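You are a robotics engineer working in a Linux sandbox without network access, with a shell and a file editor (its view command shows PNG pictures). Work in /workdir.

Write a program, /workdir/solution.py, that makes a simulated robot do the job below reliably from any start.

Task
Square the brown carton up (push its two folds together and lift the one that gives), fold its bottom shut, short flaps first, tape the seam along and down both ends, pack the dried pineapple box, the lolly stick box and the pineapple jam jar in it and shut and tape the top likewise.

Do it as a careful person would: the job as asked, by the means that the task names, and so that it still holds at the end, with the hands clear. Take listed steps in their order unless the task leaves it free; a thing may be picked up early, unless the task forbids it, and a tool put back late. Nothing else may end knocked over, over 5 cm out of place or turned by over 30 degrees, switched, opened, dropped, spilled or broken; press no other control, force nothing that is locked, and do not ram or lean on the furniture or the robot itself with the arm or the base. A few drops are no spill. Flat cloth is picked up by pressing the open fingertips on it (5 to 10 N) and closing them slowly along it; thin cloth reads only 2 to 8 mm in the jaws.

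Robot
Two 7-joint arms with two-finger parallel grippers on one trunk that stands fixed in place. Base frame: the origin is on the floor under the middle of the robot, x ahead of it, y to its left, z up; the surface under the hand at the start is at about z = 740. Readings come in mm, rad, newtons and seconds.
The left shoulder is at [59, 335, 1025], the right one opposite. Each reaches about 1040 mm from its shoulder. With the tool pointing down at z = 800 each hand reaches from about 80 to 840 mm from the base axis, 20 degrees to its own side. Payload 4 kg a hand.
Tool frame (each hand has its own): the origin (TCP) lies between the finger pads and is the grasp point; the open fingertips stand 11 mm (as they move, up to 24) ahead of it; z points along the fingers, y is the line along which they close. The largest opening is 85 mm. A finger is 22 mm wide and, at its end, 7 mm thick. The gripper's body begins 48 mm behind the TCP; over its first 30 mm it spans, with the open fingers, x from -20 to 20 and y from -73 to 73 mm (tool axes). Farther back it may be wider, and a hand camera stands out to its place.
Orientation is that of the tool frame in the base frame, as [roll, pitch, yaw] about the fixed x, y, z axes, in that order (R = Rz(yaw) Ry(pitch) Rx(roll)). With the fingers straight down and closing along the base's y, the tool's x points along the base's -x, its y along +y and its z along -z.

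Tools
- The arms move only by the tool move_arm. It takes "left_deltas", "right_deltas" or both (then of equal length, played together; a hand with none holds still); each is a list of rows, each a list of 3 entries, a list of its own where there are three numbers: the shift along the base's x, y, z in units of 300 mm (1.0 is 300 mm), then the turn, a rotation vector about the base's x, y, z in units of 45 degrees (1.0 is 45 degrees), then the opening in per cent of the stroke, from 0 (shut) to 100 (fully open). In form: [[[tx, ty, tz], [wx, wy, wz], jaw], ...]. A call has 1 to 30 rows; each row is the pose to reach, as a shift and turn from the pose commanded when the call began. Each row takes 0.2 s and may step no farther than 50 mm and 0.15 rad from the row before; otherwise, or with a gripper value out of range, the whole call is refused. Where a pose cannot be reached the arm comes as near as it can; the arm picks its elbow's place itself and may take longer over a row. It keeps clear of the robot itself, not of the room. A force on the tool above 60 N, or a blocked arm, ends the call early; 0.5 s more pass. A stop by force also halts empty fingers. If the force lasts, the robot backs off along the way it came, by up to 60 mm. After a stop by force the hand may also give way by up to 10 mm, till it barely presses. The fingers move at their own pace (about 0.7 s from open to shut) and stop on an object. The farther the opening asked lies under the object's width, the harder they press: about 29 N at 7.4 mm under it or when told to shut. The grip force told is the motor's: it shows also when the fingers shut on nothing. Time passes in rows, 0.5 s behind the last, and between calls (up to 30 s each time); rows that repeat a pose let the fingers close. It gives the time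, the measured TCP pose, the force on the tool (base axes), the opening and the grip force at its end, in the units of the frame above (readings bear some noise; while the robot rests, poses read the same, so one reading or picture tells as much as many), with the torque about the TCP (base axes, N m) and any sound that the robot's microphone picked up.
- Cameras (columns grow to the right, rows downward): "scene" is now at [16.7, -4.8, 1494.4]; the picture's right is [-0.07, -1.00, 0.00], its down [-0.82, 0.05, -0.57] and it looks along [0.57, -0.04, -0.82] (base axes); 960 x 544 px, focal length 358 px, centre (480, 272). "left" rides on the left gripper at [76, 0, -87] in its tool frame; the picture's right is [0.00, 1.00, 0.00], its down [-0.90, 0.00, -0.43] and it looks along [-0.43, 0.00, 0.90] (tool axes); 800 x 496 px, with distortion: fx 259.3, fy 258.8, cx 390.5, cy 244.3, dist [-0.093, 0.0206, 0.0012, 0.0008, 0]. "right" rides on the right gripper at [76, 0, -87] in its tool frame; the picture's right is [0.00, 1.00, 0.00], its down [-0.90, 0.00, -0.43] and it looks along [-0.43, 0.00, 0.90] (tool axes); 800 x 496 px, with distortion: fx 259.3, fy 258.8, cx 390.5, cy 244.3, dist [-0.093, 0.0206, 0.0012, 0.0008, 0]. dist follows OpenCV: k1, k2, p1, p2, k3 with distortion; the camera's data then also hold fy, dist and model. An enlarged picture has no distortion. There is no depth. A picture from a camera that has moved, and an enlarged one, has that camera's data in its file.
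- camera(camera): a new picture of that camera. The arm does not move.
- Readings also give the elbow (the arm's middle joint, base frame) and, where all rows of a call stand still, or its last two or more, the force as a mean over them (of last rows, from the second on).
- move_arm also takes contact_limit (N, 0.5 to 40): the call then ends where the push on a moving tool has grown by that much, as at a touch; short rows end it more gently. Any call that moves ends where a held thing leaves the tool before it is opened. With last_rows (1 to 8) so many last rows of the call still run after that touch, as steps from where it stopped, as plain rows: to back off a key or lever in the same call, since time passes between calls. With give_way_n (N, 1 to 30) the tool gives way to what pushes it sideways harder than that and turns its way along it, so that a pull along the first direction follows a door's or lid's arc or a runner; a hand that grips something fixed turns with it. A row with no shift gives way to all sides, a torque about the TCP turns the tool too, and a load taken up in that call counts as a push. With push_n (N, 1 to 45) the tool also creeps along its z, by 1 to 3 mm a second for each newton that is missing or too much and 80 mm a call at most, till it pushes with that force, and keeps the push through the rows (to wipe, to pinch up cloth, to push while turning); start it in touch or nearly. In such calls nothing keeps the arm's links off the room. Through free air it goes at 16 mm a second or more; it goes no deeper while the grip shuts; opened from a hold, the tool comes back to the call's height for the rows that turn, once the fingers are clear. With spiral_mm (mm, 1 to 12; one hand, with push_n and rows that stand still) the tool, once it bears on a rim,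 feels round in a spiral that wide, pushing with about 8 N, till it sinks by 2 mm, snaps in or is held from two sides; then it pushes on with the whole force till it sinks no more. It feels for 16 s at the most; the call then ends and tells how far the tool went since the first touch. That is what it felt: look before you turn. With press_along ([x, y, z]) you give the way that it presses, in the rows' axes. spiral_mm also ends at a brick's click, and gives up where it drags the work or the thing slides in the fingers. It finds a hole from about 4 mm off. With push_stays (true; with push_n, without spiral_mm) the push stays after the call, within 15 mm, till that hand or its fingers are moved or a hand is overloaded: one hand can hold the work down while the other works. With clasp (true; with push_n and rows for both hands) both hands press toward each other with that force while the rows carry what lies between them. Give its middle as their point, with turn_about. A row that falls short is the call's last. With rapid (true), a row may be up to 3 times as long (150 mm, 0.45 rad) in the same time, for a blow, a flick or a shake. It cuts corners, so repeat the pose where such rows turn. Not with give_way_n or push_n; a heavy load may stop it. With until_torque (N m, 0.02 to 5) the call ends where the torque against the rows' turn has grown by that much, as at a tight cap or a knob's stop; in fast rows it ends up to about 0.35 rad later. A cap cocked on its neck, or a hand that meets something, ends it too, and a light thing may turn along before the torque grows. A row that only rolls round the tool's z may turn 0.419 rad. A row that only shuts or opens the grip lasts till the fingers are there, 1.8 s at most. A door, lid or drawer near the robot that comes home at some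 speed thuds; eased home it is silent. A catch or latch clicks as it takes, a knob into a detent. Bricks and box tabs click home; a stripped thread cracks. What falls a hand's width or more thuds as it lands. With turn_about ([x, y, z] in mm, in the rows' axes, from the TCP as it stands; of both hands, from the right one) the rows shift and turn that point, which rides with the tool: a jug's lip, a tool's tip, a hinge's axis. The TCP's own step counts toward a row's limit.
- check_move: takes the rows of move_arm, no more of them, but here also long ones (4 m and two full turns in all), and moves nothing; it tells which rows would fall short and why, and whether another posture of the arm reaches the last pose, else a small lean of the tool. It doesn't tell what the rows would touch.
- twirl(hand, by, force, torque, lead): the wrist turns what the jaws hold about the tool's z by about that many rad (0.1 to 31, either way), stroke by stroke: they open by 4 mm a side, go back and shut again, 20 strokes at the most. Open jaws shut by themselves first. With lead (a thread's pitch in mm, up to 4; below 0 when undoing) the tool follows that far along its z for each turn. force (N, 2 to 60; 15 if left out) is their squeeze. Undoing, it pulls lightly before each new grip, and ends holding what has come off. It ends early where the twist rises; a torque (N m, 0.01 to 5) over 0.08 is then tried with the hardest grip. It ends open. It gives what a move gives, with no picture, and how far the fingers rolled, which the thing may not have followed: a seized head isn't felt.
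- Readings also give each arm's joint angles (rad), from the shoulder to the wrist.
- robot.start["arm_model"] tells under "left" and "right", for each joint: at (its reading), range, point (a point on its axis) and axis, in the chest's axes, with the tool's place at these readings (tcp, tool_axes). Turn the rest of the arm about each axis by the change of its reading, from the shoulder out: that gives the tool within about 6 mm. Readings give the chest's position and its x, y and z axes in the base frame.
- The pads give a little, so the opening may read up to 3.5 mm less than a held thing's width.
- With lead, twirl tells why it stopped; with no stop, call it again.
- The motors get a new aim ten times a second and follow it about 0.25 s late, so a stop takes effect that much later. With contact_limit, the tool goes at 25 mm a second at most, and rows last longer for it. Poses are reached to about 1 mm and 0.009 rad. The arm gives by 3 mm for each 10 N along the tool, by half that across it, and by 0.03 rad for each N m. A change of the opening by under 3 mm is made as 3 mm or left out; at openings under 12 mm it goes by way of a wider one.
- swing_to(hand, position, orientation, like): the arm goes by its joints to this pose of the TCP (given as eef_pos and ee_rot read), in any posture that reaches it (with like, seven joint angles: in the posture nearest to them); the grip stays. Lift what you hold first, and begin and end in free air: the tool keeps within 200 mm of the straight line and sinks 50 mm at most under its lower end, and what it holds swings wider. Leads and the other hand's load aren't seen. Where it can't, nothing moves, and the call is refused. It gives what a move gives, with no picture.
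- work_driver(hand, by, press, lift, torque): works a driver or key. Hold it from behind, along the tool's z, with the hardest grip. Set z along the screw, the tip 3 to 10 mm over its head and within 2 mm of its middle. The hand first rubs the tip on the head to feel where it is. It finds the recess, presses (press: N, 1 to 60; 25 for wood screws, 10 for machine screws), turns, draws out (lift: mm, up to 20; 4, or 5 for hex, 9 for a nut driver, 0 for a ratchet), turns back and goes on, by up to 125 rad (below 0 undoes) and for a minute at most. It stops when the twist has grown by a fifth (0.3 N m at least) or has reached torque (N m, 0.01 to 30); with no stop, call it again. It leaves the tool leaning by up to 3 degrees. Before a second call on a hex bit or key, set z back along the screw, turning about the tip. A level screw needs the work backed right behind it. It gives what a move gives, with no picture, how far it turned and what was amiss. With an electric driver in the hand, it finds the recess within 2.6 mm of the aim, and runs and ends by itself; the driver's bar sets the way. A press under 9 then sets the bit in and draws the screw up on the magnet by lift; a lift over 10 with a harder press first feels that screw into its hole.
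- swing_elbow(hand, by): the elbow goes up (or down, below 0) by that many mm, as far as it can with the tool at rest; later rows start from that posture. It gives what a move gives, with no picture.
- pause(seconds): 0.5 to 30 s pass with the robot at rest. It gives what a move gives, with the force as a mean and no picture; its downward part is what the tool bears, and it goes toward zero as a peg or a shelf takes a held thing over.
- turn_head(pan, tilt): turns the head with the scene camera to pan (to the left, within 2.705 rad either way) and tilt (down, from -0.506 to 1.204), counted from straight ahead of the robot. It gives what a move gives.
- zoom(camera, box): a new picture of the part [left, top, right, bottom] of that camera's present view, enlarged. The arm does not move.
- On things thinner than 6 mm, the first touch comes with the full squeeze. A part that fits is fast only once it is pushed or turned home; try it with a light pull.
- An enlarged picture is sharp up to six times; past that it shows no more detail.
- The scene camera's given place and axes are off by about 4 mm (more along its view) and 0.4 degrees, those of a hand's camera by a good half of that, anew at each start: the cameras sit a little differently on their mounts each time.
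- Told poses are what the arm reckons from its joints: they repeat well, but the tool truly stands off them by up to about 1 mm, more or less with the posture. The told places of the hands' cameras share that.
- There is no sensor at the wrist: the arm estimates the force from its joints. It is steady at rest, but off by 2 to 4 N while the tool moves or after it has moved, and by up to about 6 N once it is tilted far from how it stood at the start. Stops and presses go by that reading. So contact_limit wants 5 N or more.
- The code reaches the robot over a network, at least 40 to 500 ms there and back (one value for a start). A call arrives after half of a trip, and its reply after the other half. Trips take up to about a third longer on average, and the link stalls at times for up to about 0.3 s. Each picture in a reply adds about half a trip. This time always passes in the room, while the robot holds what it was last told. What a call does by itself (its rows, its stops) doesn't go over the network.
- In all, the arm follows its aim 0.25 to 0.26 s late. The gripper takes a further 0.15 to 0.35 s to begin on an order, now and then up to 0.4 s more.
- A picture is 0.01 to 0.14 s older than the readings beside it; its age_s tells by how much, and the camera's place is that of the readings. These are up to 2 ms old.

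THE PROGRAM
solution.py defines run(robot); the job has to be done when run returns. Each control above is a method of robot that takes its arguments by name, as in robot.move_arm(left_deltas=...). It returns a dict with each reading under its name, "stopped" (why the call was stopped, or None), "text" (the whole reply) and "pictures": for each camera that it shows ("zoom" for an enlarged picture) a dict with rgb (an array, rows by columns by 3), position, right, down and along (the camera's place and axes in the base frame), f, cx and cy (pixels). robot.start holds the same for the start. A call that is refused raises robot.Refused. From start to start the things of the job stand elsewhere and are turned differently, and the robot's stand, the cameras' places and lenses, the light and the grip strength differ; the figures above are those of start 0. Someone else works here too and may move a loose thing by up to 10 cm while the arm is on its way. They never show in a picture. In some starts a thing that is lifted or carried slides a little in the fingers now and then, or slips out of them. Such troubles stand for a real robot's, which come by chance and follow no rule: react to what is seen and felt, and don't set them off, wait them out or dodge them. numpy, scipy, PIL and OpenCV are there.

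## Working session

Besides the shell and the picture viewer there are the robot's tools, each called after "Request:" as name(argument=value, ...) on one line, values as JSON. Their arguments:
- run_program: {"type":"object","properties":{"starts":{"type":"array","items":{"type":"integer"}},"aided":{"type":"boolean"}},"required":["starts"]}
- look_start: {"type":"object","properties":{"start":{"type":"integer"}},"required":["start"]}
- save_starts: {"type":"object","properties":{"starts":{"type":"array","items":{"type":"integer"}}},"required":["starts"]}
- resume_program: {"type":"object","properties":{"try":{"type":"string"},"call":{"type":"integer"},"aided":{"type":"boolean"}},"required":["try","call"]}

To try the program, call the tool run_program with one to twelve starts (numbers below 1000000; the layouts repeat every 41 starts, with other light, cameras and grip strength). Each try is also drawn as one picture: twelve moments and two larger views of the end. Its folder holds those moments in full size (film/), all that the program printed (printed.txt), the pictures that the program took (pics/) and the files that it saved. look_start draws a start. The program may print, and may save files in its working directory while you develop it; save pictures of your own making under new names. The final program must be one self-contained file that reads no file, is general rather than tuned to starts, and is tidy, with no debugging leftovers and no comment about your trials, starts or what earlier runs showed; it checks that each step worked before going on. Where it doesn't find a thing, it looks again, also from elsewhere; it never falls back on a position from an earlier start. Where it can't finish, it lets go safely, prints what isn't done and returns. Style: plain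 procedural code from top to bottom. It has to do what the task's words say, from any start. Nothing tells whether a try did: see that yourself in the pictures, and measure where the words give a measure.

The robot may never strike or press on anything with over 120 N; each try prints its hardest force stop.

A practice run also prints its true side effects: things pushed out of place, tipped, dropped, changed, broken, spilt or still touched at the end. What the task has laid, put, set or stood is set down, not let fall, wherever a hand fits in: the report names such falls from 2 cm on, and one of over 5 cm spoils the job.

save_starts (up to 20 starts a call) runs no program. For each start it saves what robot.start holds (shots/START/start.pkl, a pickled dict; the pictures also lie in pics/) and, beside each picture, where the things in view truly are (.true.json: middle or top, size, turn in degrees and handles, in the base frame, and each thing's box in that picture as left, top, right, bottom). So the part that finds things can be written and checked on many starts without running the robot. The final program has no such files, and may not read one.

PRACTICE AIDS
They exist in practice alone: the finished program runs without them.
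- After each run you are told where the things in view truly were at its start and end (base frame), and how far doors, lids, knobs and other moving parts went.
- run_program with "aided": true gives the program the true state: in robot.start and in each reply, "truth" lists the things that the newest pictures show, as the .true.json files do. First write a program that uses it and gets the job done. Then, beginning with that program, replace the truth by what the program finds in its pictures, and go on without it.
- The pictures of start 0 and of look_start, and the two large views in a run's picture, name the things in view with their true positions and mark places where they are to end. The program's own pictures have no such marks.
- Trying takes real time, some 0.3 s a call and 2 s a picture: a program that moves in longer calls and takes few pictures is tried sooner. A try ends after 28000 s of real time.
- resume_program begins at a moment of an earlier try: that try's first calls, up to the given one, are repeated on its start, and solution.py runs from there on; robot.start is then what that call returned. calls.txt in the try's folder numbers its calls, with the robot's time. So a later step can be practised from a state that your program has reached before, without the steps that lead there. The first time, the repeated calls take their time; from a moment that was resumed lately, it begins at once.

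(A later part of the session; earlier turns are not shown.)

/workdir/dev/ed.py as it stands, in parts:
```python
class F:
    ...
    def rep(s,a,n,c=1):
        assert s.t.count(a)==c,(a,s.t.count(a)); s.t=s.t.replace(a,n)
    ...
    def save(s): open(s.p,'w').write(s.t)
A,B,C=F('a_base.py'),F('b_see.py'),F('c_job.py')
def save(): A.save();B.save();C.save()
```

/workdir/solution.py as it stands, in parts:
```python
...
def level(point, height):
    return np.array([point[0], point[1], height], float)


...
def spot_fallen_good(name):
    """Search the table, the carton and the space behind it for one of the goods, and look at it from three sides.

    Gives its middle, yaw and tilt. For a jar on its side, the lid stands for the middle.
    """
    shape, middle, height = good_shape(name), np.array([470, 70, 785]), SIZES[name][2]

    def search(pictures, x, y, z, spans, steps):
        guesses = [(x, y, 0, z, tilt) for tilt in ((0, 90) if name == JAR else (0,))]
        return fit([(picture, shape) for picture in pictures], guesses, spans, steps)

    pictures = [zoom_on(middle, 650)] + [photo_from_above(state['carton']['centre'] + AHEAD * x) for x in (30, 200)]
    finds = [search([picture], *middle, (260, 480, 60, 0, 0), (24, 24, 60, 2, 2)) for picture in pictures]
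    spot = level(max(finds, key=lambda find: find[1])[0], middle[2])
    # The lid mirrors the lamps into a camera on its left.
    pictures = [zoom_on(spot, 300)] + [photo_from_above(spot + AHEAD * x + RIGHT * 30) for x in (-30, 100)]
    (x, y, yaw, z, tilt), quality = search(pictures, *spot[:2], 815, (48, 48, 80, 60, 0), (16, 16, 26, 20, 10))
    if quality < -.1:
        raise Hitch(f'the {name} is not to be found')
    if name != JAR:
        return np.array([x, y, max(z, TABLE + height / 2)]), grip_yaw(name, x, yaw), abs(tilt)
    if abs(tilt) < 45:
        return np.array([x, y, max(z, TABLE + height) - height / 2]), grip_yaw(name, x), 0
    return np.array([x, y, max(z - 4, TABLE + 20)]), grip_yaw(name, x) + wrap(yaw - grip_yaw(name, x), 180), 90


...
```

```bash
cd /workdir && sed -n 400,740p src/c_job.py
```

```text
def on_flap(centre, out, hinge, angle, reach, gap=0):
    """A spot on the outer face of a flap that is folded in by an angle, and the way into that face."""
    along, normal = UP * cos(angle) - out * sin(angle), out * cos(angle) + UP * sin(angle)
    return centre + out * hinge[0] + UP * hinge[1] + along * reach + normal * (CARD / 2 + gap), -normal


def shut_flaps(end):
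    """Fold the short flaps in and hold them, then fold the near and the far long flap over them."""
    carton = state['carton']
    centre, ex, ey = straight_carton()

    def short_face(side, angle, gap=0):
        spot, push = on_flap(centre - ey * 6, ex * side, SHORT_HINGE, angle, np.interp(angle, [0, 90], [60, 44]), gap)
        return tips_at(spot, leaning(ex * side, 42 if side < 0 else 30), ex * side, 0, push)

    def both_shorts(angle, gap=0):
        spot, _ = on_flap(centre + ey * 53, ex, SHORT_HINGE, angle, np.interp(angle, [0, 90], [58, 69.5]), gap)
        return tips_at(spot - ex * 42.5, -UP, ey, 85, -UP)

    def long_edge(side, angle, sink):
        spot, _ = on_flap(centre + ex * side * 60, ey * side, LONG_HINGE, angle, FLAP, -CARD / 2 * cos(angle))
        return tips_at(spot - UP * sink, leaning(ex * side, 38), ey, 0, -UP)

    def edge_press(side, last):
        return [long_edge(side, a, np.interp(a, [40, 60], [7, 5])) for a in (0, 5, 10, 20, 30, 40, 50, 60, 70, 80, last)]

    def near_face(angle, gap=0):
        spot, push = on_flap(centre - ex * 60, -ey, LONG_HINGE, angle, 60, gap)
        return tips_at(spot, -UP + (ex + ey) * .4, ey, 0, push)

    approach(**{hand: shifted(short_face(side, 0, 25), UP * 90) for hand, side in HANDS.items()})
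    check_unmoved()
    move(step=20, **{hand: short_face(side, 0, 15) for hand, side in HANDS.items()})
    move(step=8, **{hand: [short_face(side, a) for a in np.linspace(0, 96, 9)] for hand, side in HANDS.items()})
    move(right=[short_face(1, a, 4) for a in (75, 55, 35)] + [shifted(short_face(1, 35, 4), UP * 70)], step=15)
    move(right=[shifted(both_shorts(30, 6), UP * 70), both_shorts(30, 6)], step=15)
    move(right=[both_shorts(a) for a in range(40, 91, 10)] + [both_shorts(90, -6)], step=8)

    move(left=[shifted(short_face(-1, 90), UP * 40 - ex * 30), shifted(short_face(-1, 90), UP * 130 - ex * 70),
               shifted(long_edge(-1, 0, -60), -ex * 20), long_edge(-1, 0, -12)], step=30)
    carton.update(shut=end, flaps=52)
    move(left=edge_press(-1, 86), step=6)
    move(left=[long_edge(-1, 80, -10), long_edge(-1, 55, -15), long_edge(-1, 35, -20), near_face(30, 15)], step=15)
    move(left=[near_face(a) for a in range(40, 91, 10)] + [near_face(90, -7)], step=8)

    move(right=[shifted(aim('right'), UP * 135), long_edge(1, 0, -50), long_edge(1, 0, -12)], step=30)
    move(right=edge_press(1, 90), step=6)
    wait(10)
    move([near_face(a, 5) for a in (80, 60, 40)] + [shifted(near_face(40, 5), UP * 120)],
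         [long_edge(1, a, -8) for a in (85, 65, 45)] + [long_edge(1, 45, -120)], step=15)
    rest(*HANDS)
    find_carton()
    verify(lit(-46, 76) and lit(46, 76), 'the long flaps are not folded in')


def press_on(pose, direction, travel, depth):
    """Feel along a direction from a pose until the roller touches, and press; gives the shift made.

    A stop slackens both arms, so the left hand's hold is renewed.
    """
    before, hold, rips = reading('right', 'wrist_force'), aim('left'), state['rips']
    goal = shifted(pose, direction * travel)
    while move(right=goal, step=1.5, touch=5, holding=True):
        found = (measured('right')[0] - pose[0]) @ direction
        move(hold, shifted(pose, direction * (found + depth)), step=4, holding=True)
        if (before - reading('right', 'wrist_force')) @ direction > (3.5 if state['rips'] > rips else 9):
            return direction * (found + depth)
    raise Hitch('the roller found no card')


def tape_half():
    """Tape from left of the middle along the seam and down the right wall, the left hand holding."""
    find_carton()
    clear_gun_away()
    straight_carton()
    slide_gun(seize_gun(*spot_gun())[0], state['park'], 0)
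    hang_gun(1)
    centre, ex, _ = straight_carton()
    top = centre + UP * HALF_HIGH
    hold_carton()

    def roller(along, height, slope):
        return roller_at(top + ex * along + UP * height, ex, slope)

    move(right=roller(345, 45, 80), step=25, twist=5, holding=True)
    if not -10 < measure_hang() - GUN_HANG < 15:
        raise Hitch('the gun has turned in the fingers')
    move(right=[roller(20, 40, 78), roller(-25, 24, 78)], step=25, holding=True)
    down = press_on(roller(-25, 24, 78), -UP, 26, 4)
    move(right=[shifted(roller(a, 24, slope), down) for a, slope in ((20, 80), (60, 82), (114, 82))],
         step=6, holding=True)
    state['carton']['flaps'] = 90
    move(right=[roller(124, 22, 82), roller(140, 18, 55), roller(142, 5, 28), roller(142, -9, 2)],
         step=18, twist=4, holding=True)
    inward = press_on(roller(142, -9, 2), -ex, 32, 4)
    move(right=shifted(roller(142, -56, 2), inward), step=4, holding=True)
    move(right=[roller(150, -54, 4), roller(215, -30, 40), roller(280, 45, 80)], step=18, twist=4, holding=True)
    release_carton()
    lay_gun()
    side = photo_from_above(centre + ex * 245, top[2] + 200)
    find_carton()
    verify(seam_taped([side, state['picture']], (-18, 18, 55, 90)), 'the seam is not taped')
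    verify(all(taped(side, [HALF_LONG], height + np.arange(-4, 5, 2)) for height in (36, 20, 2)),
           'the tape does not run down the end')


def spin():
    """Turn the carton end for end; the last time, it also makes way for the gun's own place."""
    swivel(0)
    if state['carton']['shut'] == 2:
        state['station'][1] = max(state['station'][1], state['gun home'][0][1] + 235)
    swivel(90)
    find_carton()
    if not seam_taped([state['picture']], [-70]) and seam_taped([state['picture']], [70]):
        raise Hitch('the carton has not turned round')


# ---------------------------------------------------------------- packing

def good_grip(name, centre, yaw):
    """The pose in which the left hand takes one of the goods, leaning so that it fits into the carton later."""
    _, width, height = SIZES[name]
    lean, offset, depth = (20, 0, 34) if name == JAR else (-10, 35, 22)
    camera = heading(yaw)
    pose = tips_at(centre + camera * offset + UP * (height / 2 - depth), leaning(camera, lean), camera, width, UP * 0)
    return opened(pose, width + 16)


def in_line(centre):
    """How far a spot lies along and across the carton from its middle."""
    return ((centre - state['carton']['centre']) @ turn(UP, state['carton']['yaw']))[:2]


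def grip_inside(name, centre):
    """For taking a thing in the carton, where the hand only fits along the middle line.

    Gives the thing's middle and yaw and the hand's pose once the thing is on that line,
    and the pose rolled to one side in which the fingers reach round it.
    """
    ex, (along, across) = heading(state['carton']['yaw']), in_line(centre)
    centre, yaw = centre - np.cross(UP, ex) * across, yaw_of(-ex if name == JAR and along > 0 else ex)
    pose = good_grip(name, centre if name == JAR else centre - ex * max(along + 23, 0), yaw)
    pivot = pose[0] - pose[1][:, 2] * 57
    return centre, yaw, pose, carried(opened(pose, 80), pivot, pivot, turn(ex, np.clip(across * .7, -14, 14)))


def crowded(pose):
    return in_carton(pose[0] + HAND @ pose[1].T, SHORT_HINGE[1] + FLAP)


def shove_carton(spot):
    """Push the open carton away from a spot, with a finger on the inside of a flap."""
    ex, (along, across) = heading(state['carton']['yaw']), in_line(spot)
    beside = abs(across) - HALF_WIDE > abs(along) - HALF_LONG
    way = np.cross(ex, UP) * np.sign(across) * (HALF_WIDE + 65) if beside else ex * (HALF_LONG + 80)
    pose = tips_at(state['carton']['centre'] + UP * 95, -UP, AHEAD, 0, -UP)
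    approach(right=[shifted(pose, UP * 150), pose])
    move(right=[shifted(pose, way), shifted(pose, way * .8), shifted(pose, way * .8 + UP * 150)], step=12)
    rest('right')
    find_carton()


def reach_for(name):
    """Bring the left hand over one of the goods on the tray, following it if it is moved; gives its middle and yaw."""
    centre, yaw = spot_good(name)
    for _ in range(3):
        pose = good_grip(name, centre, yaw)
        if crowded(pose):
            raise Hitch(f'the {name} lies too close to the carton')
        approach(left=[shifted(pose, UP * 200), shifted(pose, UP * 130)])
        before, picture = centre, zoom_on(centre, 300) if name == JAR else photo('left')
        centre, yaw = look_closer(picture, good_shape(name), centre, yaw, *SEARCH[name])
        if np.linalg.norm(centre - before) < 15:
            break
    return centre, yaw


def take_good(name, centre, yaw, tilt):
    """Shut the left hand on one of the goods; gives its middle and yaw, and the hand's pose to these."""
    _, width, height = SIZES[name]
    pose = reach = good_grip(name, centre, yaw)
    if in_carton(centre, np.inf):
        centre, yaw, pose, reach = grip_inside(name, centre)
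    elif crowded(pose):
        shove_carton(centre)
    if state['attempt']:
        approach(left=shifted(reach, UP * 200))
    if move(left=[shifted(reach, UP * 55), reach], step=8, touch=10) and aim('left')[0][2] > reach[0][2] + 6:
        raise Hitch(f'the fingers met something on their way down to the {name}')
    reach = aim('left')
    # A box that has fallen on its side is narrower. A jar on its side lies to one side of its lid.
    tries = [(0, width), (0, height)] if name != JAR else [(26, width), (-26, width)] if tilt else [(0, width)]
    for offset, size in tries:
        shift = heading(yaw) * offset
        if offset:
            grip('left', reach[2])
            move(left=shifted(reach, shift), step=6)
        if abs(grip('left', size - 4) - size) < 4 and reading('left', 'grip_force') > 4:
            return centre + shift, yaw, (pose[0] + shift, pose[1], size - 4)
    raise Hitch(f'the {name} is not between the fingers')


def may_stay(name, centre, yaw, tilt):
    """Whether a thing that has slipped into the carton lies under its rim, but not so that the hand can take it."""
    length, _, height = SIZES[name]
    along, across = in_line(centre)
    if name == JAR:
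        awkward, top = tilt > 0, centre[2] + height / 2
    else:
        awkward = along > 7 or abs(wrap(yaw + 90, 180)) > 25 or centre[2] < FLOOR + PLACES[name][1] - 18
        top = centre[2] + height / 2 + length / 2 * sin(tilt)
    state['doubts'] += 1
    return (awkward or abs(across) > 30 or state['doubts'] > 2) and top < TABLE + 2 * HALF_HIGH


def pack(name):
    """Take one of the goods from where it is and set it down at its place in the carton."""
    _, width, height = SIZES[name]
    straight_carton()
    centre, yaw, tilt = spot_fallen_good(name) if state['attempt'] else (*reach_for(name), 0)
    if in_carton(centre, np.inf) and may_stay(name, centre, yaw, tilt):
        print(f'The {name} stays as it has slipped into the carton.')
        return
    centre, yaw, pose = take_good(name, centre, yaw, tilt)
    home, home_yaw = state['homes'].setdefault(name, (centre, yaw))
    state['held']['left'] = carried(pose, centre, home, turn(UP, home_yaw - yaw))
    above = level(centre, TABLE + 2 * HALF_HIGH + FLAP + 22 + height / 2)
    move(left=carried(pose, centre, above, np.eye(3)), step=20, holding=True)
    middle, ex, _ = straight_carton()
    spot = level(middle + ex * PLACES[name][0], FLOOR + PLACES[name][1])
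    angle = yaw_of(-ex if name == JAR else ex) - yaw
    way = [(above + level(spot - above, 0) * t, turn(UP, angle * t)) for t in (.5, 1)]
    approach(left=[carried(pose, centre, *stage) for stage in way], step=25, holding=True)
    check_unmoved()
    pose = carried(pose, centre, spot, turn(UP, angle))
    if move(left=shifted(pose, UP * 20), step=5, touch=8, holding=True):
        raise Hitch(f'the {name} does not go in')
    move(left=shifted(pose, -UP * (PLACES[name][1] - 5)), step=1.5, touch=6, holding=True)
    grip('left', width + 10)
    del state['held']['left']
    move(left=shifted(aim('left'), UP * 190), step=20)
    rest('left')


# ---------------------------------------------------------------- the job

def survey():
    """Clear the view, and choose the places for the carton and the gun from where the tray is."""
    rest(*HANDS)
    state['reply'] = state['robot'].turn_head(pan=-.2, tilt=1.)
    state['view'] = photo('scene')
    side = np.clip(find_tray_edge() - 188, -256, -200)
    state['station'] = np.array([430, side, TABLE])
    find_carton()
    state['gun home'] = spot_gun()
    state['park'] = np.array([450, min(side - 400, state['gun home'][0][1]), TABLE + GUN_HEIGHT])


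def let_go():
    """After a hitch, put back what is held, and take the hands up and aside."""
    for hand in HANDS:
        take_stock(hand)
    held = state['held']
    if 'left' in held:
        if reading('left', 'grip_force') > 4:
            above = shifted(held['left'], UP * 220)
            move(left=[(level(aim('left')[0], above[0][2]),) + aim('left')[1:], above,
                       shifted(held['left'], UP * 20)], step=20)
            move(left=shifted(held['left'], -UP * 15), step=1.5, touch=6)
        grip('left', held.pop('left')[2] + 16)
        move(left=(level(aim('left')[0], CLEAR_HEIGHT), *aim('left')[1:]), step=20, loose=True)
    if 'right' in held and grip('right', 0) > 15:
        withdraw('left')
        rest('left')
        move(right=shifted(aim('right'), UP * 50 + RIGHT * 40), step=15, holding=True, loose=True)
        move(right=roller_at(level(state['park'], 900) + AHEAD * 20, RIGHT, 80), step=25, twist=5, holding=True)
        measure_hang()
        lay_gun()
    held.pop('right', None)
    if reading('right', 'opening') > 15:
        grip('right', max(aim('right')[2], 60))
    withdraw(*HANDS)
    rest(*HANDS)


def carry_out(task, step, *arguments):
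    """Do a step, anew after a hitch, and tell whether it got done."""
    state['doubts'] = 0
    for attempt in range(8):
        state['attempt'] = attempt
        try:
            step(*arguments)
            return True
        except (Hitch, state['robot'].Refused) as hitch:
            print(f'While trying to {task}: {hitch}')
        for _ in range(3):
            try:
                let_go()
                break
            except (Hitch, state['robot'].Refused) as hitch:
                print(f'While letting go: {hitch}')
    return False


def seal(end, name):
    return [(f'fold the {name} shut', shut_flaps, end), (f'tape the {name} to one end', tape_half),
            ('turn the carton end for end', spin), (f'tape the {name} to the other end', tape_half)]


STEPS = ([('look over the table', survey), ('slide the gun aside', clear_gun_away),
          ('square the carton up', square_up), ('stand it bottom up', tip_over, 90)] + seal(1, 'bottom')
         + [('lay it on its side', tip_over, 180), ('stand it upright', tip_over, 270)]
         + [(f'pack the {name}', pack, name) for name in (PINEAPPLE, LOLLY, JAR)] + seal(2, 'top')
         + [('put the gun back', put_gun_back)])


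def begin(robot):
    state.update({'robot': robot, 'reply': robot.start, 'arm_model': robot.start['arm_model'], 'rips': 0,
                  'mounts': {camera: (np.zeros(3), np.eye(3)) for camera in ('scene', 'left', 'right')},
                  'seen': {}, 'held': {}, 'homes': {}, 'gun taken': False,
                  'carton': dict(angle=2, roll=0, shut=0, flaps=0)})
    state['aim'] = {hand: measured(hand) + (min(85., float(reading(hand, 'opening'))),) for hand in HANDS}


def run(robot):
    begin(robot)
    for k, step in enumerate(STEPS):
        if not carry_out(*step):
            print('Not done:', '; '.join(task for task, *_ in STEPS[k:]))
            return
    print('The carton is packed and taped.')
```

```bash
cd /workdir && cp -r src src_ctx10a && cat dev/ed.py && cat dev/build.py && cat dev/lg.sh && python3 - <<'E'
exec(open('dev/ed.py').read())
B.rep("""    spot = level(max(finds, key=lambda find: find[1])[0], middle[2])
""","""    spot = level(max(finds, key=lambda find: (find[0][0] < middle[0] + 260, find[1]))[0], middle[2])
""")
save()
E
python3 dev/build.py see 0 17 && wc -l solution.py
```

```text
class F:
    def __init__(s,p): s.p='/workdir/src/'+p; s.t=open(s.p).read()
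    def rep(s,a,n,c=1):
        assert s.t.count(a)==c,(a,s.t.count(a)); s.t=s.t.replace(a,n)
    def fn(s,name,new):
        i=s.t.index('\ndef '+name+'(')+1; import re
        m=re.search(r'\n\n\n(?=\S)',s.t[i:]); j=i+m.start() if m else len(s.t)-1
        s.t=s.t[:i]+new.strip('\n')+s.t[j:] if new.strip() else s.t[:i]+s.t[j+3:]
    def save(s): open(s.p,'w').write(s.t)
A,B,C=F('a_base.py'),F('b_see.py'),F('c_job.py')
def save(): A.save();B.save();C.save()
"build.py MODE FIRST LAST [TRY]: MODE aid = truth, see = vision + log, final"
import os,sys,glob,pickle,py_compile
mode=sys.argv[1]; R=lambda p:open('/workdir/'+p).read()
s=R('src/a_base.py')+(R('src/b_see.py') if mode!='aid' else '')+R('src/c_job.py')
if mode!='final':
    first,last=int(sys.argv[2]),int(sys.argv[3]); saved=''
    if len(sys.argv)>4:
        t=sys.argv[4].split('_')+['*']; d=glob.glob(f'/workdir/runs/{int(t[0]):03d}_start{t[1]}')[0]; b=open(f'{d}/state{first}.pkl','rb').read(); saved=b.hex(); print('resume',d.split('/')[-1],'call',pickle.loads(b)['n'])
    s+=R('dev/tap.py')+(R('dev/aid.py') if mode=='aid' else R('dev/cmp.py'))+f'\nFIRST,LAST={first},{last}\nSAVED="{saved}"\n'
if os.environ.get('X'): s+=R(os.environ['X'])
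open('/workdir/solution.py','w').write(s); py_compile.compile('/workdir/solution.py',doraise=True)
#!/bin/bash
# lg.sh TRY[_START] FROM TO [q]
t=${1%%_*}; s=${1#*_}; [ "$s" = "$1" ] && s='*'
f=$(ls -d /workdir/runs/$(printf %03d $((10#$t)))_start$s | head -1)/log.txt
awk -v a=$2 -v b=$3 '($1+0>=a && $1+0<=b){p=1} ($1+0>b){p=0} p' $f | { if [ "$4" = q ]; then cat; else sed -E 's/ q\[[^]]*\]//g'; fi; } | sed -E 's/\[ +/[/g; s/  +/ /g; s/\. / /g' | cut -c1-${W:-230}
1563 solution.py
```

Request:
run_program(starts=[139,147,148,150,151,152,154,155,156,160,162], aided=true)

```text
start 139: the program ran to its end; ended at 1016 s after 422 calls; force stops 0; side effects: none; picture: runs/066_start139/film.png
truly, at the start (base frame, mm): brown carton middle [460.0, -205.0, 742.0], turned -87.0 degrees; dried pineapple box middle [520.0, 133.0, 764.0], turned -48.0 degrees; brown carton inside top [418.0, -208.0, 823.0], turned -87.0 degrees; lolly stick box middle [458.0, 76.0, 759.0], turned -48.0 degrees; pineapple jam jar middle [580.0, 187.0, 774.0], turned -48.0 degrees; brown carton back top flap middle [558.0, -360.0, 751.0], turned to 0.0 degrees (shut 90.0, open 0.0); brown carton back wall middle [470.0, -365.0, 751.0], turned to 178.0 degrees (shut 90.0, open 0.0); brown carton back bottom flap middle [381.0, -370.0, 751.0], turned to 0.0 degrees (shut 90.0, open 0.0); brown carton front top flap middle [549.0, -200.0, 742.0], turned to 0.0 degrees (shut 90.0, open 0.0); teal goods tray middle [517.0, 130.0, 745.0], turned -48.0 degrees; brown carton left top flap middle [544.0, -170.0, 748.0], turned to 0.0 degrees (shut 90.0, open 0.0); brown carton left wall middle [459.0, -175.0, 748.0], turned to 2.0 degrees (shut 90.0, open 0.0); red tape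 gun middle [498.0, -574.0, 769.0], turned 20.0 degrees; brown carton front bottom flap middle [372.0, -210.0, 742.0], turned to 0.0 degrees (shut 90.0, open 0.0); brown carton left bottom flap middle [374.0, -180.0, 748.0], turned to 0.0 degrees (shut 90.0, open 0.0); carton leaflet middle [816.0, -245.0, 873.0], turned -92.0 degrees
truly, at the end (base frame, mm): brown carton middle [511.0, -212.0, 790.0], turned -90.0 degrees; lolly stick box middle [427.0, -257.0, 802.0], turned 91.0 degrees; pineapple jam jar middle [428.0, -147.0, 777.0], turned 121.0 degrees; brown carton right top flap middle [428.0, -286.0, 834.0], turned to 90.0 degrees (shut 90.0, open 0.0); brown carton right wall middle [429.0, -326.0, 790.0], turned to 87.7 degrees (shut 90.0, open 0.0); brown carton back top flap middle [389.0, -218.0, 838.0], turned to 90.3 degrees (shut 90.0, open 0.0); brown carton front top flap middle [471.0, -211.0, 838.0], turned to 90.3 degrees (shut 90.0, open 0.0); red tape gun middle [497.0, -575.0, 769.0], turned 21.0 degrees; brown carton right bottom flap middle [428.0, -286.0, 745.0], turned to 89.7 degrees (shut 90.0, open 0.0); brown carton back wall middle [348.0, -217.0, 790.0], turned to 92.3 degrees (shut 90.0, open 0.0); brown carton left top flap middle [431.0, -143.0, 834.0], turned to 90.0 degrees (shut 90.0, open 0.0); brown carton back bottom flap middle [389.0, -218.0, 742.0], turned to 90.0 degrees (shut 90.0, open 0.0)
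truly, parts that move: brown carton back top flap turns from 90 (shut) to 0 (open) degrees: 0 at the start, -1 to 90.3 on the way, 90.3 at the end; brown carton back wall turns from 90 (shut) to 0 (open) degrees: 178 at the start, 49.8 to 178 on the way, 92.3 at the end; brown carton back bottom flap turns from 90 (shut) to 0 (open) degrees: 0 at the start, 0 to 90.3 on the way, 90 at the end; brown carton front top flap turns from 90 (shut) to 0 (open) degrees: 0 at the start, -1 to 90.4 on the way, 90.3 at the end; brown carton left top flap turns from 90 (shut) to 0 (open) degrees: 0 at the start, 0 to 94 on the way, 90 at the end; brown carton left wall turns from 90 (shut) to 0 (open) degrees: 2 at the start, 2 to 130.2 on the way, 87.7 at the end; brown carton front bottom flap turns from 90 (shut) to 0 (open) degrees: 0 at the start, 0 to 90.4 on the way, 90 at the end; brown carton left bottom flap turns from 90 (shut) to 0 (open) degrees: 0 at the start, 0 to 94.6 on the way, 89.7 at the end
== end 422 1016.0 C[ 429.5 -214.5  790. ] y-90 t90 p88 bb90 bt90 fb90 ft90 lb90 lt90 rb90 rt90

start 147: the program ran to its end; ended at 1116 s after 433 calls; force stops 0; side effects: none; picture: runs/066_start147/film.png
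truly, at the start (base frame, mm): brown carton middle [514.0, -124.0, 742.0], turned -107.0 degrees; dried pineapple box middle [531.0, 226.0, 764.0], turned -24.0 degrees; brown carton inside top [474.0, -112.0, 823.0], turned -107.0 degrees; lolly stick box middle [497.0, 148.0, 759.0], turned -24.0 degrees; pineapple jam jar middle [563.0, 299.0, 774.0], turned -24.0 degrees; teal goods tray middle [529.0, 222.0, 745.0], turned -24.0 degrees; brown carton back bottom flap middle [383.0, -252.0, 751.0], turned to 0.0 degrees (shut 90.0, open 0.0); brown carton back wall middle [468.0, -277.0, 751.0], turned to 178.0 degrees (shut 90.0, open 0.0); brown carton front bottom flap middle [429.0, -99.0, 742.0], turned to 0.0 degrees (shut 90.0, open 0.0); brown carton left bottom flap middle [441.0, -71.0, 748.0], turned to 0.0 degrees (shut 90.0, open 0.0); brown carton left wall middle [523.0, -95.0, 748.0], turned to 2.0 degrees (shut 90.0, open 0.0); brown carton back top flap middle [553.0, -303.0, 751.0], turned to 0.0 degrees (shut 90.0, open 0.0); brown carton left top flap middle [604.0, -119.0, 748.0], turned to 0.0 degrees (shut 90.0, open 0.0); brown carton front top flap middle [599.0, -149.0, 742.0], turned to 0.0 degrees (shut 90.0, open 0.0)
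truly, at the end (base frame, mm): brown carton middle [512.0, -200.0, 790.0], turned -90.0 degrees; lolly stick box middle [427.0, -241.0, 802.0], turned 90.0 degrees; pineapple jam jar middle [428.0, -136.0, 777.0], turned 147.0 degrees; brown carton right top flap middle [429.0, -273.0, 834.0], turned to 90.0 degrees (shut 90.0, open 0.0); brown carton right wall middle [430.0, -314.0, 790.0], turned to 88.2 degrees (shut 90.0, open 0.0); red tape gun middle [521.0, -520.0, 769.0], turned -1.0 degrees; brown carton back top flap middle [389.0, -204.0, 838.0], turned to 90.3 degrees (shut 90.0, open 0.0); brown carton front top flap middle [471.0, -199.0, 838.0], turned to 90.3 degrees (shut 90.0, open 0.0); brown carton back wall middle [348.0, -204.0, 790.0], turned to 91.8 degrees (shut 90.0, open 0.0); brown carton left top flap middle [432.0, -131.0, 834.0], turned to 90.0 degrees (shut 90.0, open 0.0); teal goods tray middle [529.0, 222.0, 745.0], turned -24.0 degrees; brown carton back bottom flap middle [389.0, -204.0, 742.0], turned to 90.0 degrees (shut 90.0, open 0.0)
truly, parts that move: brown carton back bottom flap turns from 90 (shut) to 0 (open) degrees: 0 at the start, 0 to 90.3 on the way, 90 at the end; brown carton back wall turns from 90 (shut) to 0 (open) degrees: 178 at the start, 49.4 to 178 on the way, 91.8 at the end; brown carton front bottom flap turns from 90 (shut) to 0 (open) degrees: 0 at the start, 0 to 90.4 on the way, 90 at the end; brown carton left bottom flap turns from 90 (shut) to 0 (open) degrees: 0 at the start, 0 to 93.5 on the way, 89.7 at the end; brown carton left wall turns from 90 (shut) to 0 (open) degrees: 2 at the start, 2 to 130.6 on the way, 88.2 at the end; brown carton back top flap turns from 90 (shut) to 0 (open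) degrees: 0 at the start, -0.9 to 90.3 on the way, 90.3 at the end; brown carton left top flap turns from 90 (shut) to 0 (open) degrees: 0 at the start, 0 to 94 on the way, 90 at the end; brown carton front top flap turns from 90 (shut) to 0 (open) degrees: 0 at the start, -1 to 90.4 on the way, 90.3 at the end
== end 433 1115.4 C[ 430. -202.  790.] y-90 t90 p88 bb90 bt90 fb90 ft90 lb90 lt90 rb90 rt90

start 148: the program ran to its end; ended at 332 s after 144 calls; force stops 1, the hardest at 110 N; side effects: none; picture: runs/066_start148/film.png
truly, at the start (base frame, mm): brown carton middle [415.0, -173.0, 742.0], turned -120.0 degrees; dried pineapple box middle [519.0, 184.0, 764.0], turned -144.0 degrees; brown carton inside top [378.0, -152.0, 823.0], turned -120.0 degrees; lolly stick box middle [469.0, 253.0, 759.0], turned -144.0 degrees; pineapple jam jar middle [566.0, 119.0, 774.0], turned -144.0 degrees; teal goods tray middle [516.0, 188.0, 745.0], turned -144.0 degrees; brown carton left wall middle [430.0, -146.0, 748.0], turned to 2.0 degrees (shut 90.0, open 0.0); brown carton left top flap middle [504.0, -188.0, 748.0], turned to 0.0 degrees (shut 90.0, open 0.0); brown carton front top flap middle [492.0, -217.0, 742.0], turned to 0.0 degrees (shut 90.0, open 0.0); brown carton left bottom flap middle [356.0, -104.0, 748.0], turned to 0.0 degrees (shut 90.0, open 0.0); brown carton front bottom flap middle [338.0, -129.0, 742.0], turned to 0.0 degrees (shut 90.0, open 0.0); brown carton back wall middle [336.0, -312.0, 751.0], turned to 178.0 degrees (shut 90.0, open 0.0); brown carton back top flap middle [413.0, -356.0, 751.0], turned to 0.0 degrees (shut 90.0, open 0.0); brown carton back bottom flap middle [259.0, -268.0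, 751.0], turned to 0.0 degrees (shut 90.0, open 0.0); carton leaflet middle [769.0, -257.0, 873.0], turned -94.0 degrees
truly, at the end (base frame, mm): brown carton middle [349.0, -210.0, 869.0], turned -84.0 degrees; dried pineapple box middle [519.0, 184.0, 764.0], turned -144.0 degrees; brown carton inside top [430.0, -201.0, 911.0], turned -84.0 degrees; lolly stick box middle [469.0, 253.0, 759.0], turned -144.0 degrees; pineapple jam jar middle [566.0, 119.0, 774.0], turned -144.0 degrees; brown carton right bottom flap middle [440.0, -274.0, 917.0], turned to 85.3 degrees (shut 90.0, open 0.0); brown carton right wall middle [443.0, -315.0, 869.0], turned to 87.6 degrees (shut 90.0, open 0.0); brown carton front bottom flap middle [380.0, -206.0, 943.0], turned to 50.4 degrees (shut 90.0, open 0.0); brown carton back bottom flap middle [513.0, -198.0, 958.0], turned to -1.5 degrees (shut 90.0, open 0.0); brown carton right top flap middle [442.0, -315.0, 784.0], turned to -0.0 degrees (shut 90.0, open 0.0); brown carton back wall middle [512.0, -198.0, 869.0], turned to 92.4 degrees (shut 90.0, open 0.0); brown carton left bottom flap middle [421.0, -133.0, 914.0], turned to 88.8 degrees (shut 90.0, open 0.0); red tape gun middle [500.0, -599.0, 769.0], turned 0.0 degrees; brown carton front top flap middle [349.0, -209.0, 780.0], turned to 1.3 degrees (shut 90.0, open 0.0); brown carton back top flap middle [512.0, -198.0, 780.0], turned to 0.3 degrees (shut 90.0, open 0.0); brown carton left wall middle [418.0, -93.0, 869.0], turned to 87.6 degrees (shut 90.0, open 0.0)
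truly, parts that move: brown carton left wall turns from 90 (shut) to 0 (open) degrees: 2 at the start, 2 to 130.3 on the way, 87.6 at the end; brown carton left top flap turns from 90 (shut) to 0 (open) degrees: 0 at the start, 0 to 0 on the way, 0 at the end; brown carton front top flap turns from 90 (shut) to 0 (open) degrees: 0 at the start, -1.6 to 5.2 on the way, 1.3 at the end; brown carton left bottom flap turns from 90 (shut) to 0 (open) degrees: 0 at the start, 0 to 95.1 on the way, 88.8 at the end; brown carton front bottom flap turns from 90 (shut) to 0 (open) degrees: 0 at the start, 0 to 90.4 on the way, 50.4 at the end; brown carton back wall turns from 90 (shut) to 0 (open) degrees: 178 at the start, 49.7 to 178 on the way, 92.4 at the end; brown carton back top flap turns from 90 (shut) to 0 (open) degrees: 0 at the start, -0.4 to 2.9 on the way, 0.3 at the end; brown carton back bottom flap turns from 90 (shut) to 0 (open) degrees: 0 at the start, -5.3 to 0 on the way, -1.5 at the end
While trying to fold the bottom shut: the long flaps are not folded in
While trying to fold the bottom shut: stopped in row 10 (right hand): the force on the tool passed its limit at 110 N (the readings are from after the stop)
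While trying to fold the bottom shut: the carton has been moved
While trying to fold the bottom shut: the carton has been moved
While trying to fold the bottom shut: the carton has been moved
While trying to fold the bottom shut: the carton has been moved
While trying to fold the bottom shut: the carton has been moved
While trying to fold the bottom shut: the carton has been moved
GAVE UP 4 143 C[ 430.5 -204.   869. ] y-84 t90 p88 fb50 lb89 rb85

start 150: the program ran to its end; ended at 1208 s after 489 calls; force stops 0; side effects: none; picture: runs/066_start150/film.png
truly, at the start (base frame, mm): brown carton middle [450.0, -119.0, 742.0], turned -68.0 degrees; dried pineapple box middle [562.0, 158.0, 764.0], turned 101.0 degrees; brown carton inside top [411.0, -134.0, 823.0], turned -68.0 degrees; lolly stick box middle [645.0, 174.0, 759.0], turned 101.0 degrees; pineapple jam jar middle [483.0, 142.0, 774.0], turned 101.0 degrees; brown carton back wall middle [509.0, -267.0, 751.0], turned to 178.0 degrees (shut 90.0, open 0.0); brown carton back bottom flap middle [427.0, -300.0, 751.0], turned to 0.0 degrees (shut 90.0, open 0.0); brown carton back top flap middle [592.0, -235.0, 751.0], turned to 0.0 degrees (shut 90.0, open 0.0); brown carton front bottom flap middle [368.0, -151.0, 742.0], turned to 0.0 degrees (shut 90.0, open 0.0); brown carton left wall middle [439.0, -91.0, 748.0], turned to 2.0 degrees (shut 90.0, open 0.0); brown carton left bottom flap middle [360.0, -122.0, 748.0], turned to 0.0 degrees (shut 90.0, open 0.0); brown carton front top flap middle [533.0, -86.0, 742.0], turned to 0.0 degrees (shut 90.0, open 0.0); brown carton left top flap middle [518.0, -59.0, 748.0], turned to 0.0 degrees (shut 90.0, open 0.0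); carton leaflet middle [763.0, -259.0, 873.0], turned -88.0 degrees; red tape gun middle [429.0, -524.0, 769.0], turned 23.0 degrees; teal goods tray middle [566.0, 159.0, 745.0], turned 101.0 degrees
truly, at the end (base frame, mm): brown carton middle [511.0, -199.0, 790.0], turned -90.0 degrees; lolly stick box middle [427.0, -241.0, 802.0], turned -89.0 degrees; pineapple jam jar middle [426.0, -138.0, 777.0], turned -80.0 degrees; brown carton right top flap middle [427.0, -273.0, 834.0], turned to 90.0 degrees (shut 90.0, open 0.0); brown carton right wall middle [428.0, -314.0, 790.0], turned to 87.7 degrees (shut 90.0, open 0.0); red tape gun middle [426.0, -526.0, 769.0], turned 24.0 degrees; brown carton back top flap middle [388.0, -205.0, 838.0], turned to 90.3 degrees (shut 90.0, open 0.0); brown carton front top flap middle [470.0, -199.0, 838.0], turned to 90.3 degrees (shut 90.0, open 0.0); brown carton right bottom flap middle [427.0, -273.0, 745.0], turned to 89.7 degrees (shut 90.0, open 0.0); brown carton back wall middle [347.0, -205.0, 790.0], turned to 92.3 degrees (shut 90.0, open 0.0); brown carton left top flap middle [431.0, -131.0, 834.0], turned to 90.0 degrees (shut 90.0, open 0.0)
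truly, parts that move: brown carton back wall turns from 90 (shut) to 0 (open) degrees: 178 at the start, 50.2 to 178 on the way, 92.3 at the end; brown carton back bottom flap turns from 90 (shut) to 0 (open) degrees: 0 at the start, 0 to 90.3 on the way, 90 at the end; brown carton back top flap turns from 90 (shut) to 0 (open) degrees: 0 at the start, -1.5 to 90.3 on the way, 90.3 at the end; brown carton front bottom flap turns from 90 (shut) to 0 (open) degrees: 0 at the start, 0 to 90.4 on the way, 90 at the end; brown carton left wall turns from 90 (shut) to 0 (open) degrees: 2 at the start, 2 to 129.8 on the way, 87.7 at the end; brown carton left bottom flap turns from 90 (shut) to 0 (open) degrees: 0 at the start, 0 to 94.3 on the way, 89.7 at the end; brown carton front top flap turns from 90 (shut) to 0 (open) degrees: 0 at the start, -1.2 to 90.4 on the way, 90.3 at the end; brown carton left top flap turns from 90 (shut) to 0 (open) degrees: 0 at the start, 0 to 93.8 on the way, 90 at the end
While trying to tape the bottom to the other end: stopped in row 21 (right hand): the held thing left the tool
== end 489 1207.5 C[ 429. -202.  790.] y-90 t90 p88 bb90 bt90 fb90 ft90 lb90 lt90 rb90 rt90

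start 151: the program ran to its end; ended at 1002 s after 430 calls; force stops 0; side effects: none; picture: runs/066_start151/film.png
truly, at the start (base frame, mm): brown carton middle [418.0, -148.0, 742.0], turned -81.0 degrees; dried pineapple box middle [521.0, 210.0, 764.0], turned -86.0 degrees; brown carton inside top [376.0, -154.0, 823.0], turned -81.0 degrees; lolly stick box middle [436.0, 205.0, 759.0], turned -86.0 degrees; pineapple jam jar middle [600.0, 216.0, 774.0], turned -86.0 degrees; brown carton back wall middle [442.0, -306.0, 751.0], turned to 178.0 degrees (shut 90.0, open 0.0); brown carton back top flap middle [530.0, -292.0, 751.0], turned to 0.0 degrees (shut 90.0, open 0.0); brown carton back bottom flap middle [355.0, -319.0, 751.0], turned to 0.0 degrees (shut 90.0, open 0.0); brown carton front top flap middle [506.0, -134.0, 742.0], turned to 0.0 degrees (shut 90.0, open 0.0); brown carton left wall middle [413.0, -118.0, 748.0], turned to 2.0 degrees (shut 90.0, open 0.0); brown carton left top flap middle [497.0, -105.0, 748.0], turned to 0.0 degrees (shut 90.0, open 0.0); teal goods tray middle [516.0, 210.0, 745.0], turned -86.0 degrees; brown carton front bottom flap middle [330.0, -161.0, 742.0], turned to 0.0 degrees (shut 90.0, open 0.0); brown carton left bottom flap middle [329.0, -131.0, 748.0], turned to 0.0 degrees (shut 90.0, open 0.0); carton leaflet middle [762.0, -144.0, 873.0], turned -101.0 degrees; red tape gun middle [448.0, -575.0, 769.0], turned 32.0 degrees
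truly, at the end (base frame, mm): brown carton middle [511.0, -198.0, 790.0], turned -90.0 degrees; lolly stick box middle [427.0, -239.0, 802.0], turned 90.0 degrees; pineapple jam jar middle [428.0, -137.0, 777.0], turned 80.0 degrees; brown carton right top flap middle [427.0, -272.0, 834.0], turned to 90.0 degrees (shut 90.0, open 0.0); brown carton right wall middle [428.0, -312.0, 790.0], turned to 87.6 degrees (shut 90.0, open 0.0); red tape gun middle [447.0, -572.0, 769.0], turned 32.0 degrees; brown carton back top flap middle [388.0, -203.0, 838.0], turned to 90.3 degrees (shut 90.0, open 0.0); brown carton front top flap middle [470.0, -197.0, 838.0], turned to 90.3 degrees (shut 90.0, open 0.0); brown carton back wall middle [347.0, -203.0, 790.0], turned to 92.4 degrees (shut 90.0, open 0.0); brown carton left top flap middle [431.0, -129.0, 834.0], turned to 90.0 degrees (shut 90.0, open 0.0); teal goods tray middle [516.0, 210.0, 745.0], turned -86.0 degrees
truly, parts that move: brown carton back wall turns from 90 (shut) to 0 (open) degrees: 178 at the start, 49.6 to 178 on the way, 92.4 at the end; brown carton back top flap turns from 90 (shut) to 0 (open) degrees: 0 at the start, -1.1 to 90.3 on the way, 90.3 at the end; brown carton back bottom flap turns from 90 (shut) to 0 (open) degrees: 0 at the start, 0 to 90.3 on the way, 90 at the end; brown carton front top flap turns from 90 (shut) to 0 (open) degrees: 0 at the start, -1.2 to 90.4 on the way, 90.3 at the end; brown carton left wall turns from 90 (shut) to 0 (open) degrees: 2 at the start, 2 to 130.4 on the way, 87.6 at the end; brown carton left top flap turns from 90 (shut) to 0 (open) degrees: 0 at the start, 0 to 93.8 on the way, 90 at the end; brown carton front bottom flap turns from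 90 (shut) to 0 (open) degrees: 0 at the start, 0 to 90.4 on the way, 90 at the end; brown carton left bottom flap turns from 90 (shut) to 0 (open) degrees: 0 at the start, 0 to 94.9 on the way, 89.7 at the end
== end 430 1001.6 C[ 429.  -200.5  790. ] y-90 t90 p88 bb90 bt90 fb90 ft90 lb90 lt90 rb90 rt90

start 152: the program ran to its end; ended at 1064 s after 446 calls; force stops 0; side effects: none; picture: runs/066_start152/film.png
truly, at the start (base frame, mm): brown carton middle [503.0, -13.0, 742.0], turned -113.0 degrees; dried pineapple box middle [500.0, 321.0, 764.0], turned -151.0 degrees; brown carton inside top [464.0, 3.0, 823.0], turned -113.0 degrees; lolly stick box middle [459.0, 395.0, 759.0], turned -151.0 degrees; pineapple jam jar middle [538.0, 251.0, 774.0], turned -151.0 degrees; brown carton back top flap middle [524.0, -195.0, 751.0], turned to 0.0 degrees (shut 90.0, open 0.0); brown carton back wall middle [442.0, -161.0, 751.0], turned to 178.0 degrees (shut 90.0, open 0.0); brown carton front top flap middle [585.0, -48.0, 742.0], turned to 0.0 degrees (shut 90.0, open 0.0); brown carton left top flap middle [593.0, -18.0, 748.0], turned to 0.0 degrees (shut 90.0, open 0.0); brown carton left wall middle [515.0, 14.0, 748.0], turned to 2.0 degrees (shut 90.0, open 0.0); brown carton back bottom flap middle [360.0, -127.0, 751.0], turned to 0.0 degrees (shut 90.0, open 0.0); brown carton front bottom flap middle [421.0, 21.0, 742.0], turned to 0.0 degrees (shut 90.0, open 0.0); teal goods tray middle [497.0, 325.0, 745.0], turned -151.0 degrees; brown carton left bottom flap middle [436.0, 47.0, 748.0], turned to 0.0 degrees (shut 90.0, open 0.0); red tape gun middle [549.0, -421.0, 769.0], turned 31.0 degrees; carton leaflet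 middle [865.0, -44.0, 873.0], turned -102.0 degrees
truly, at the end (base frame, mm): brown carton middle [511.0, -186.0, 790.0], turned -90.0 degrees; lolly stick box middle [428.0, -221.0, 802.0], turned -90.0 degrees; pineapple jam jar middle [427.0, -116.0, 777.0], turned 24.0 degrees; brown carton right top flap middle [429.0, -259.0, 834.0], turned to 90.0 degrees (shut 90.0, open 0.0); brown carton right wall middle [429.0, -299.0, 790.0], turned to 88.7 degrees (shut 90.0, open 0.0); red tape gun middle [549.0, -421.0, 769.0], turned 32.0 degrees; brown carton front top flap middle [471.0, -186.0, 838.0], turned to 90.3 degrees (shut 90.0, open 0.0); brown carton back top flap middle [388.0, -189.0, 838.0], turned to 90.3 degrees (shut 90.0, open 0.0); teal goods tray middle [497.0, 325.0, 745.0], turned -151.0 degrees; brown carton back wall middle [348.0, -189.0, 790.0], turned to 91.3 degrees (shut 90.0, open 0.0); brown carton left top flap middle [431.0, -116.0, 834.0], turned to 90.0 degrees (shut 90.0, open 0.0); brown carton back bottom flap middle [388.0, -189.0, 742.0], turned to 90.0 degrees (shut 90.0, open 0.0)
truly, parts that move: brown carton back top flap turns from 90 (shut) to 0 (open) degrees: 0 at the start, -1 to 90.3 on the way, 90.3 at the end; brown carton back wall turns from 90 (shut) to 0 (open) degrees: 178 at the start, 49.2 to 178 on the way, 91.3 at the end; brown carton front top flap turns from 90 (shut) to 0 (open) degrees: 0 at the start, -1.5 to 90.5 on the way, 90.3 at the end; brown carton left top flap turns from 90 (shut) to 0 (open) degrees: 0 at the start, 0 to 94 on the way, 90 at the end; brown carton left wall turns from 90 (shut) to 0 (open) degrees: 2 at the start, 2 to 130.8 on the way, 88.7 at the end; brown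 carton back bottom flap turns from 90 (shut) to 0 (open) degrees: 0 at the start, 0 to 90.3 on the way, 90 at the end; brown carton front bottom flap turns from 90 (shut) to 0 (open) degrees: 0 at the start, 0 to 90.4 on the way, 90 at the end; brown carton left bottom flap turns from 90 (shut) to 0 (open) degrees: 0 at the start, 0 to 94.2 on the way, 89.7 at the end
While trying to tape the bottom to one end: stopped in row 5 (right hand): the held thing left the tool
== end 446 1064.0 C[ 429.5 -187.5  790. ] y-90 t90 p89 bb90 bt90 fb90 ft90 lb90 lt90 rb90 rt90

start 154: the program ran to its end; ended at 1095 s after 433 calls; force stops 0; side effects: none; picture: runs/066_start154/film.png
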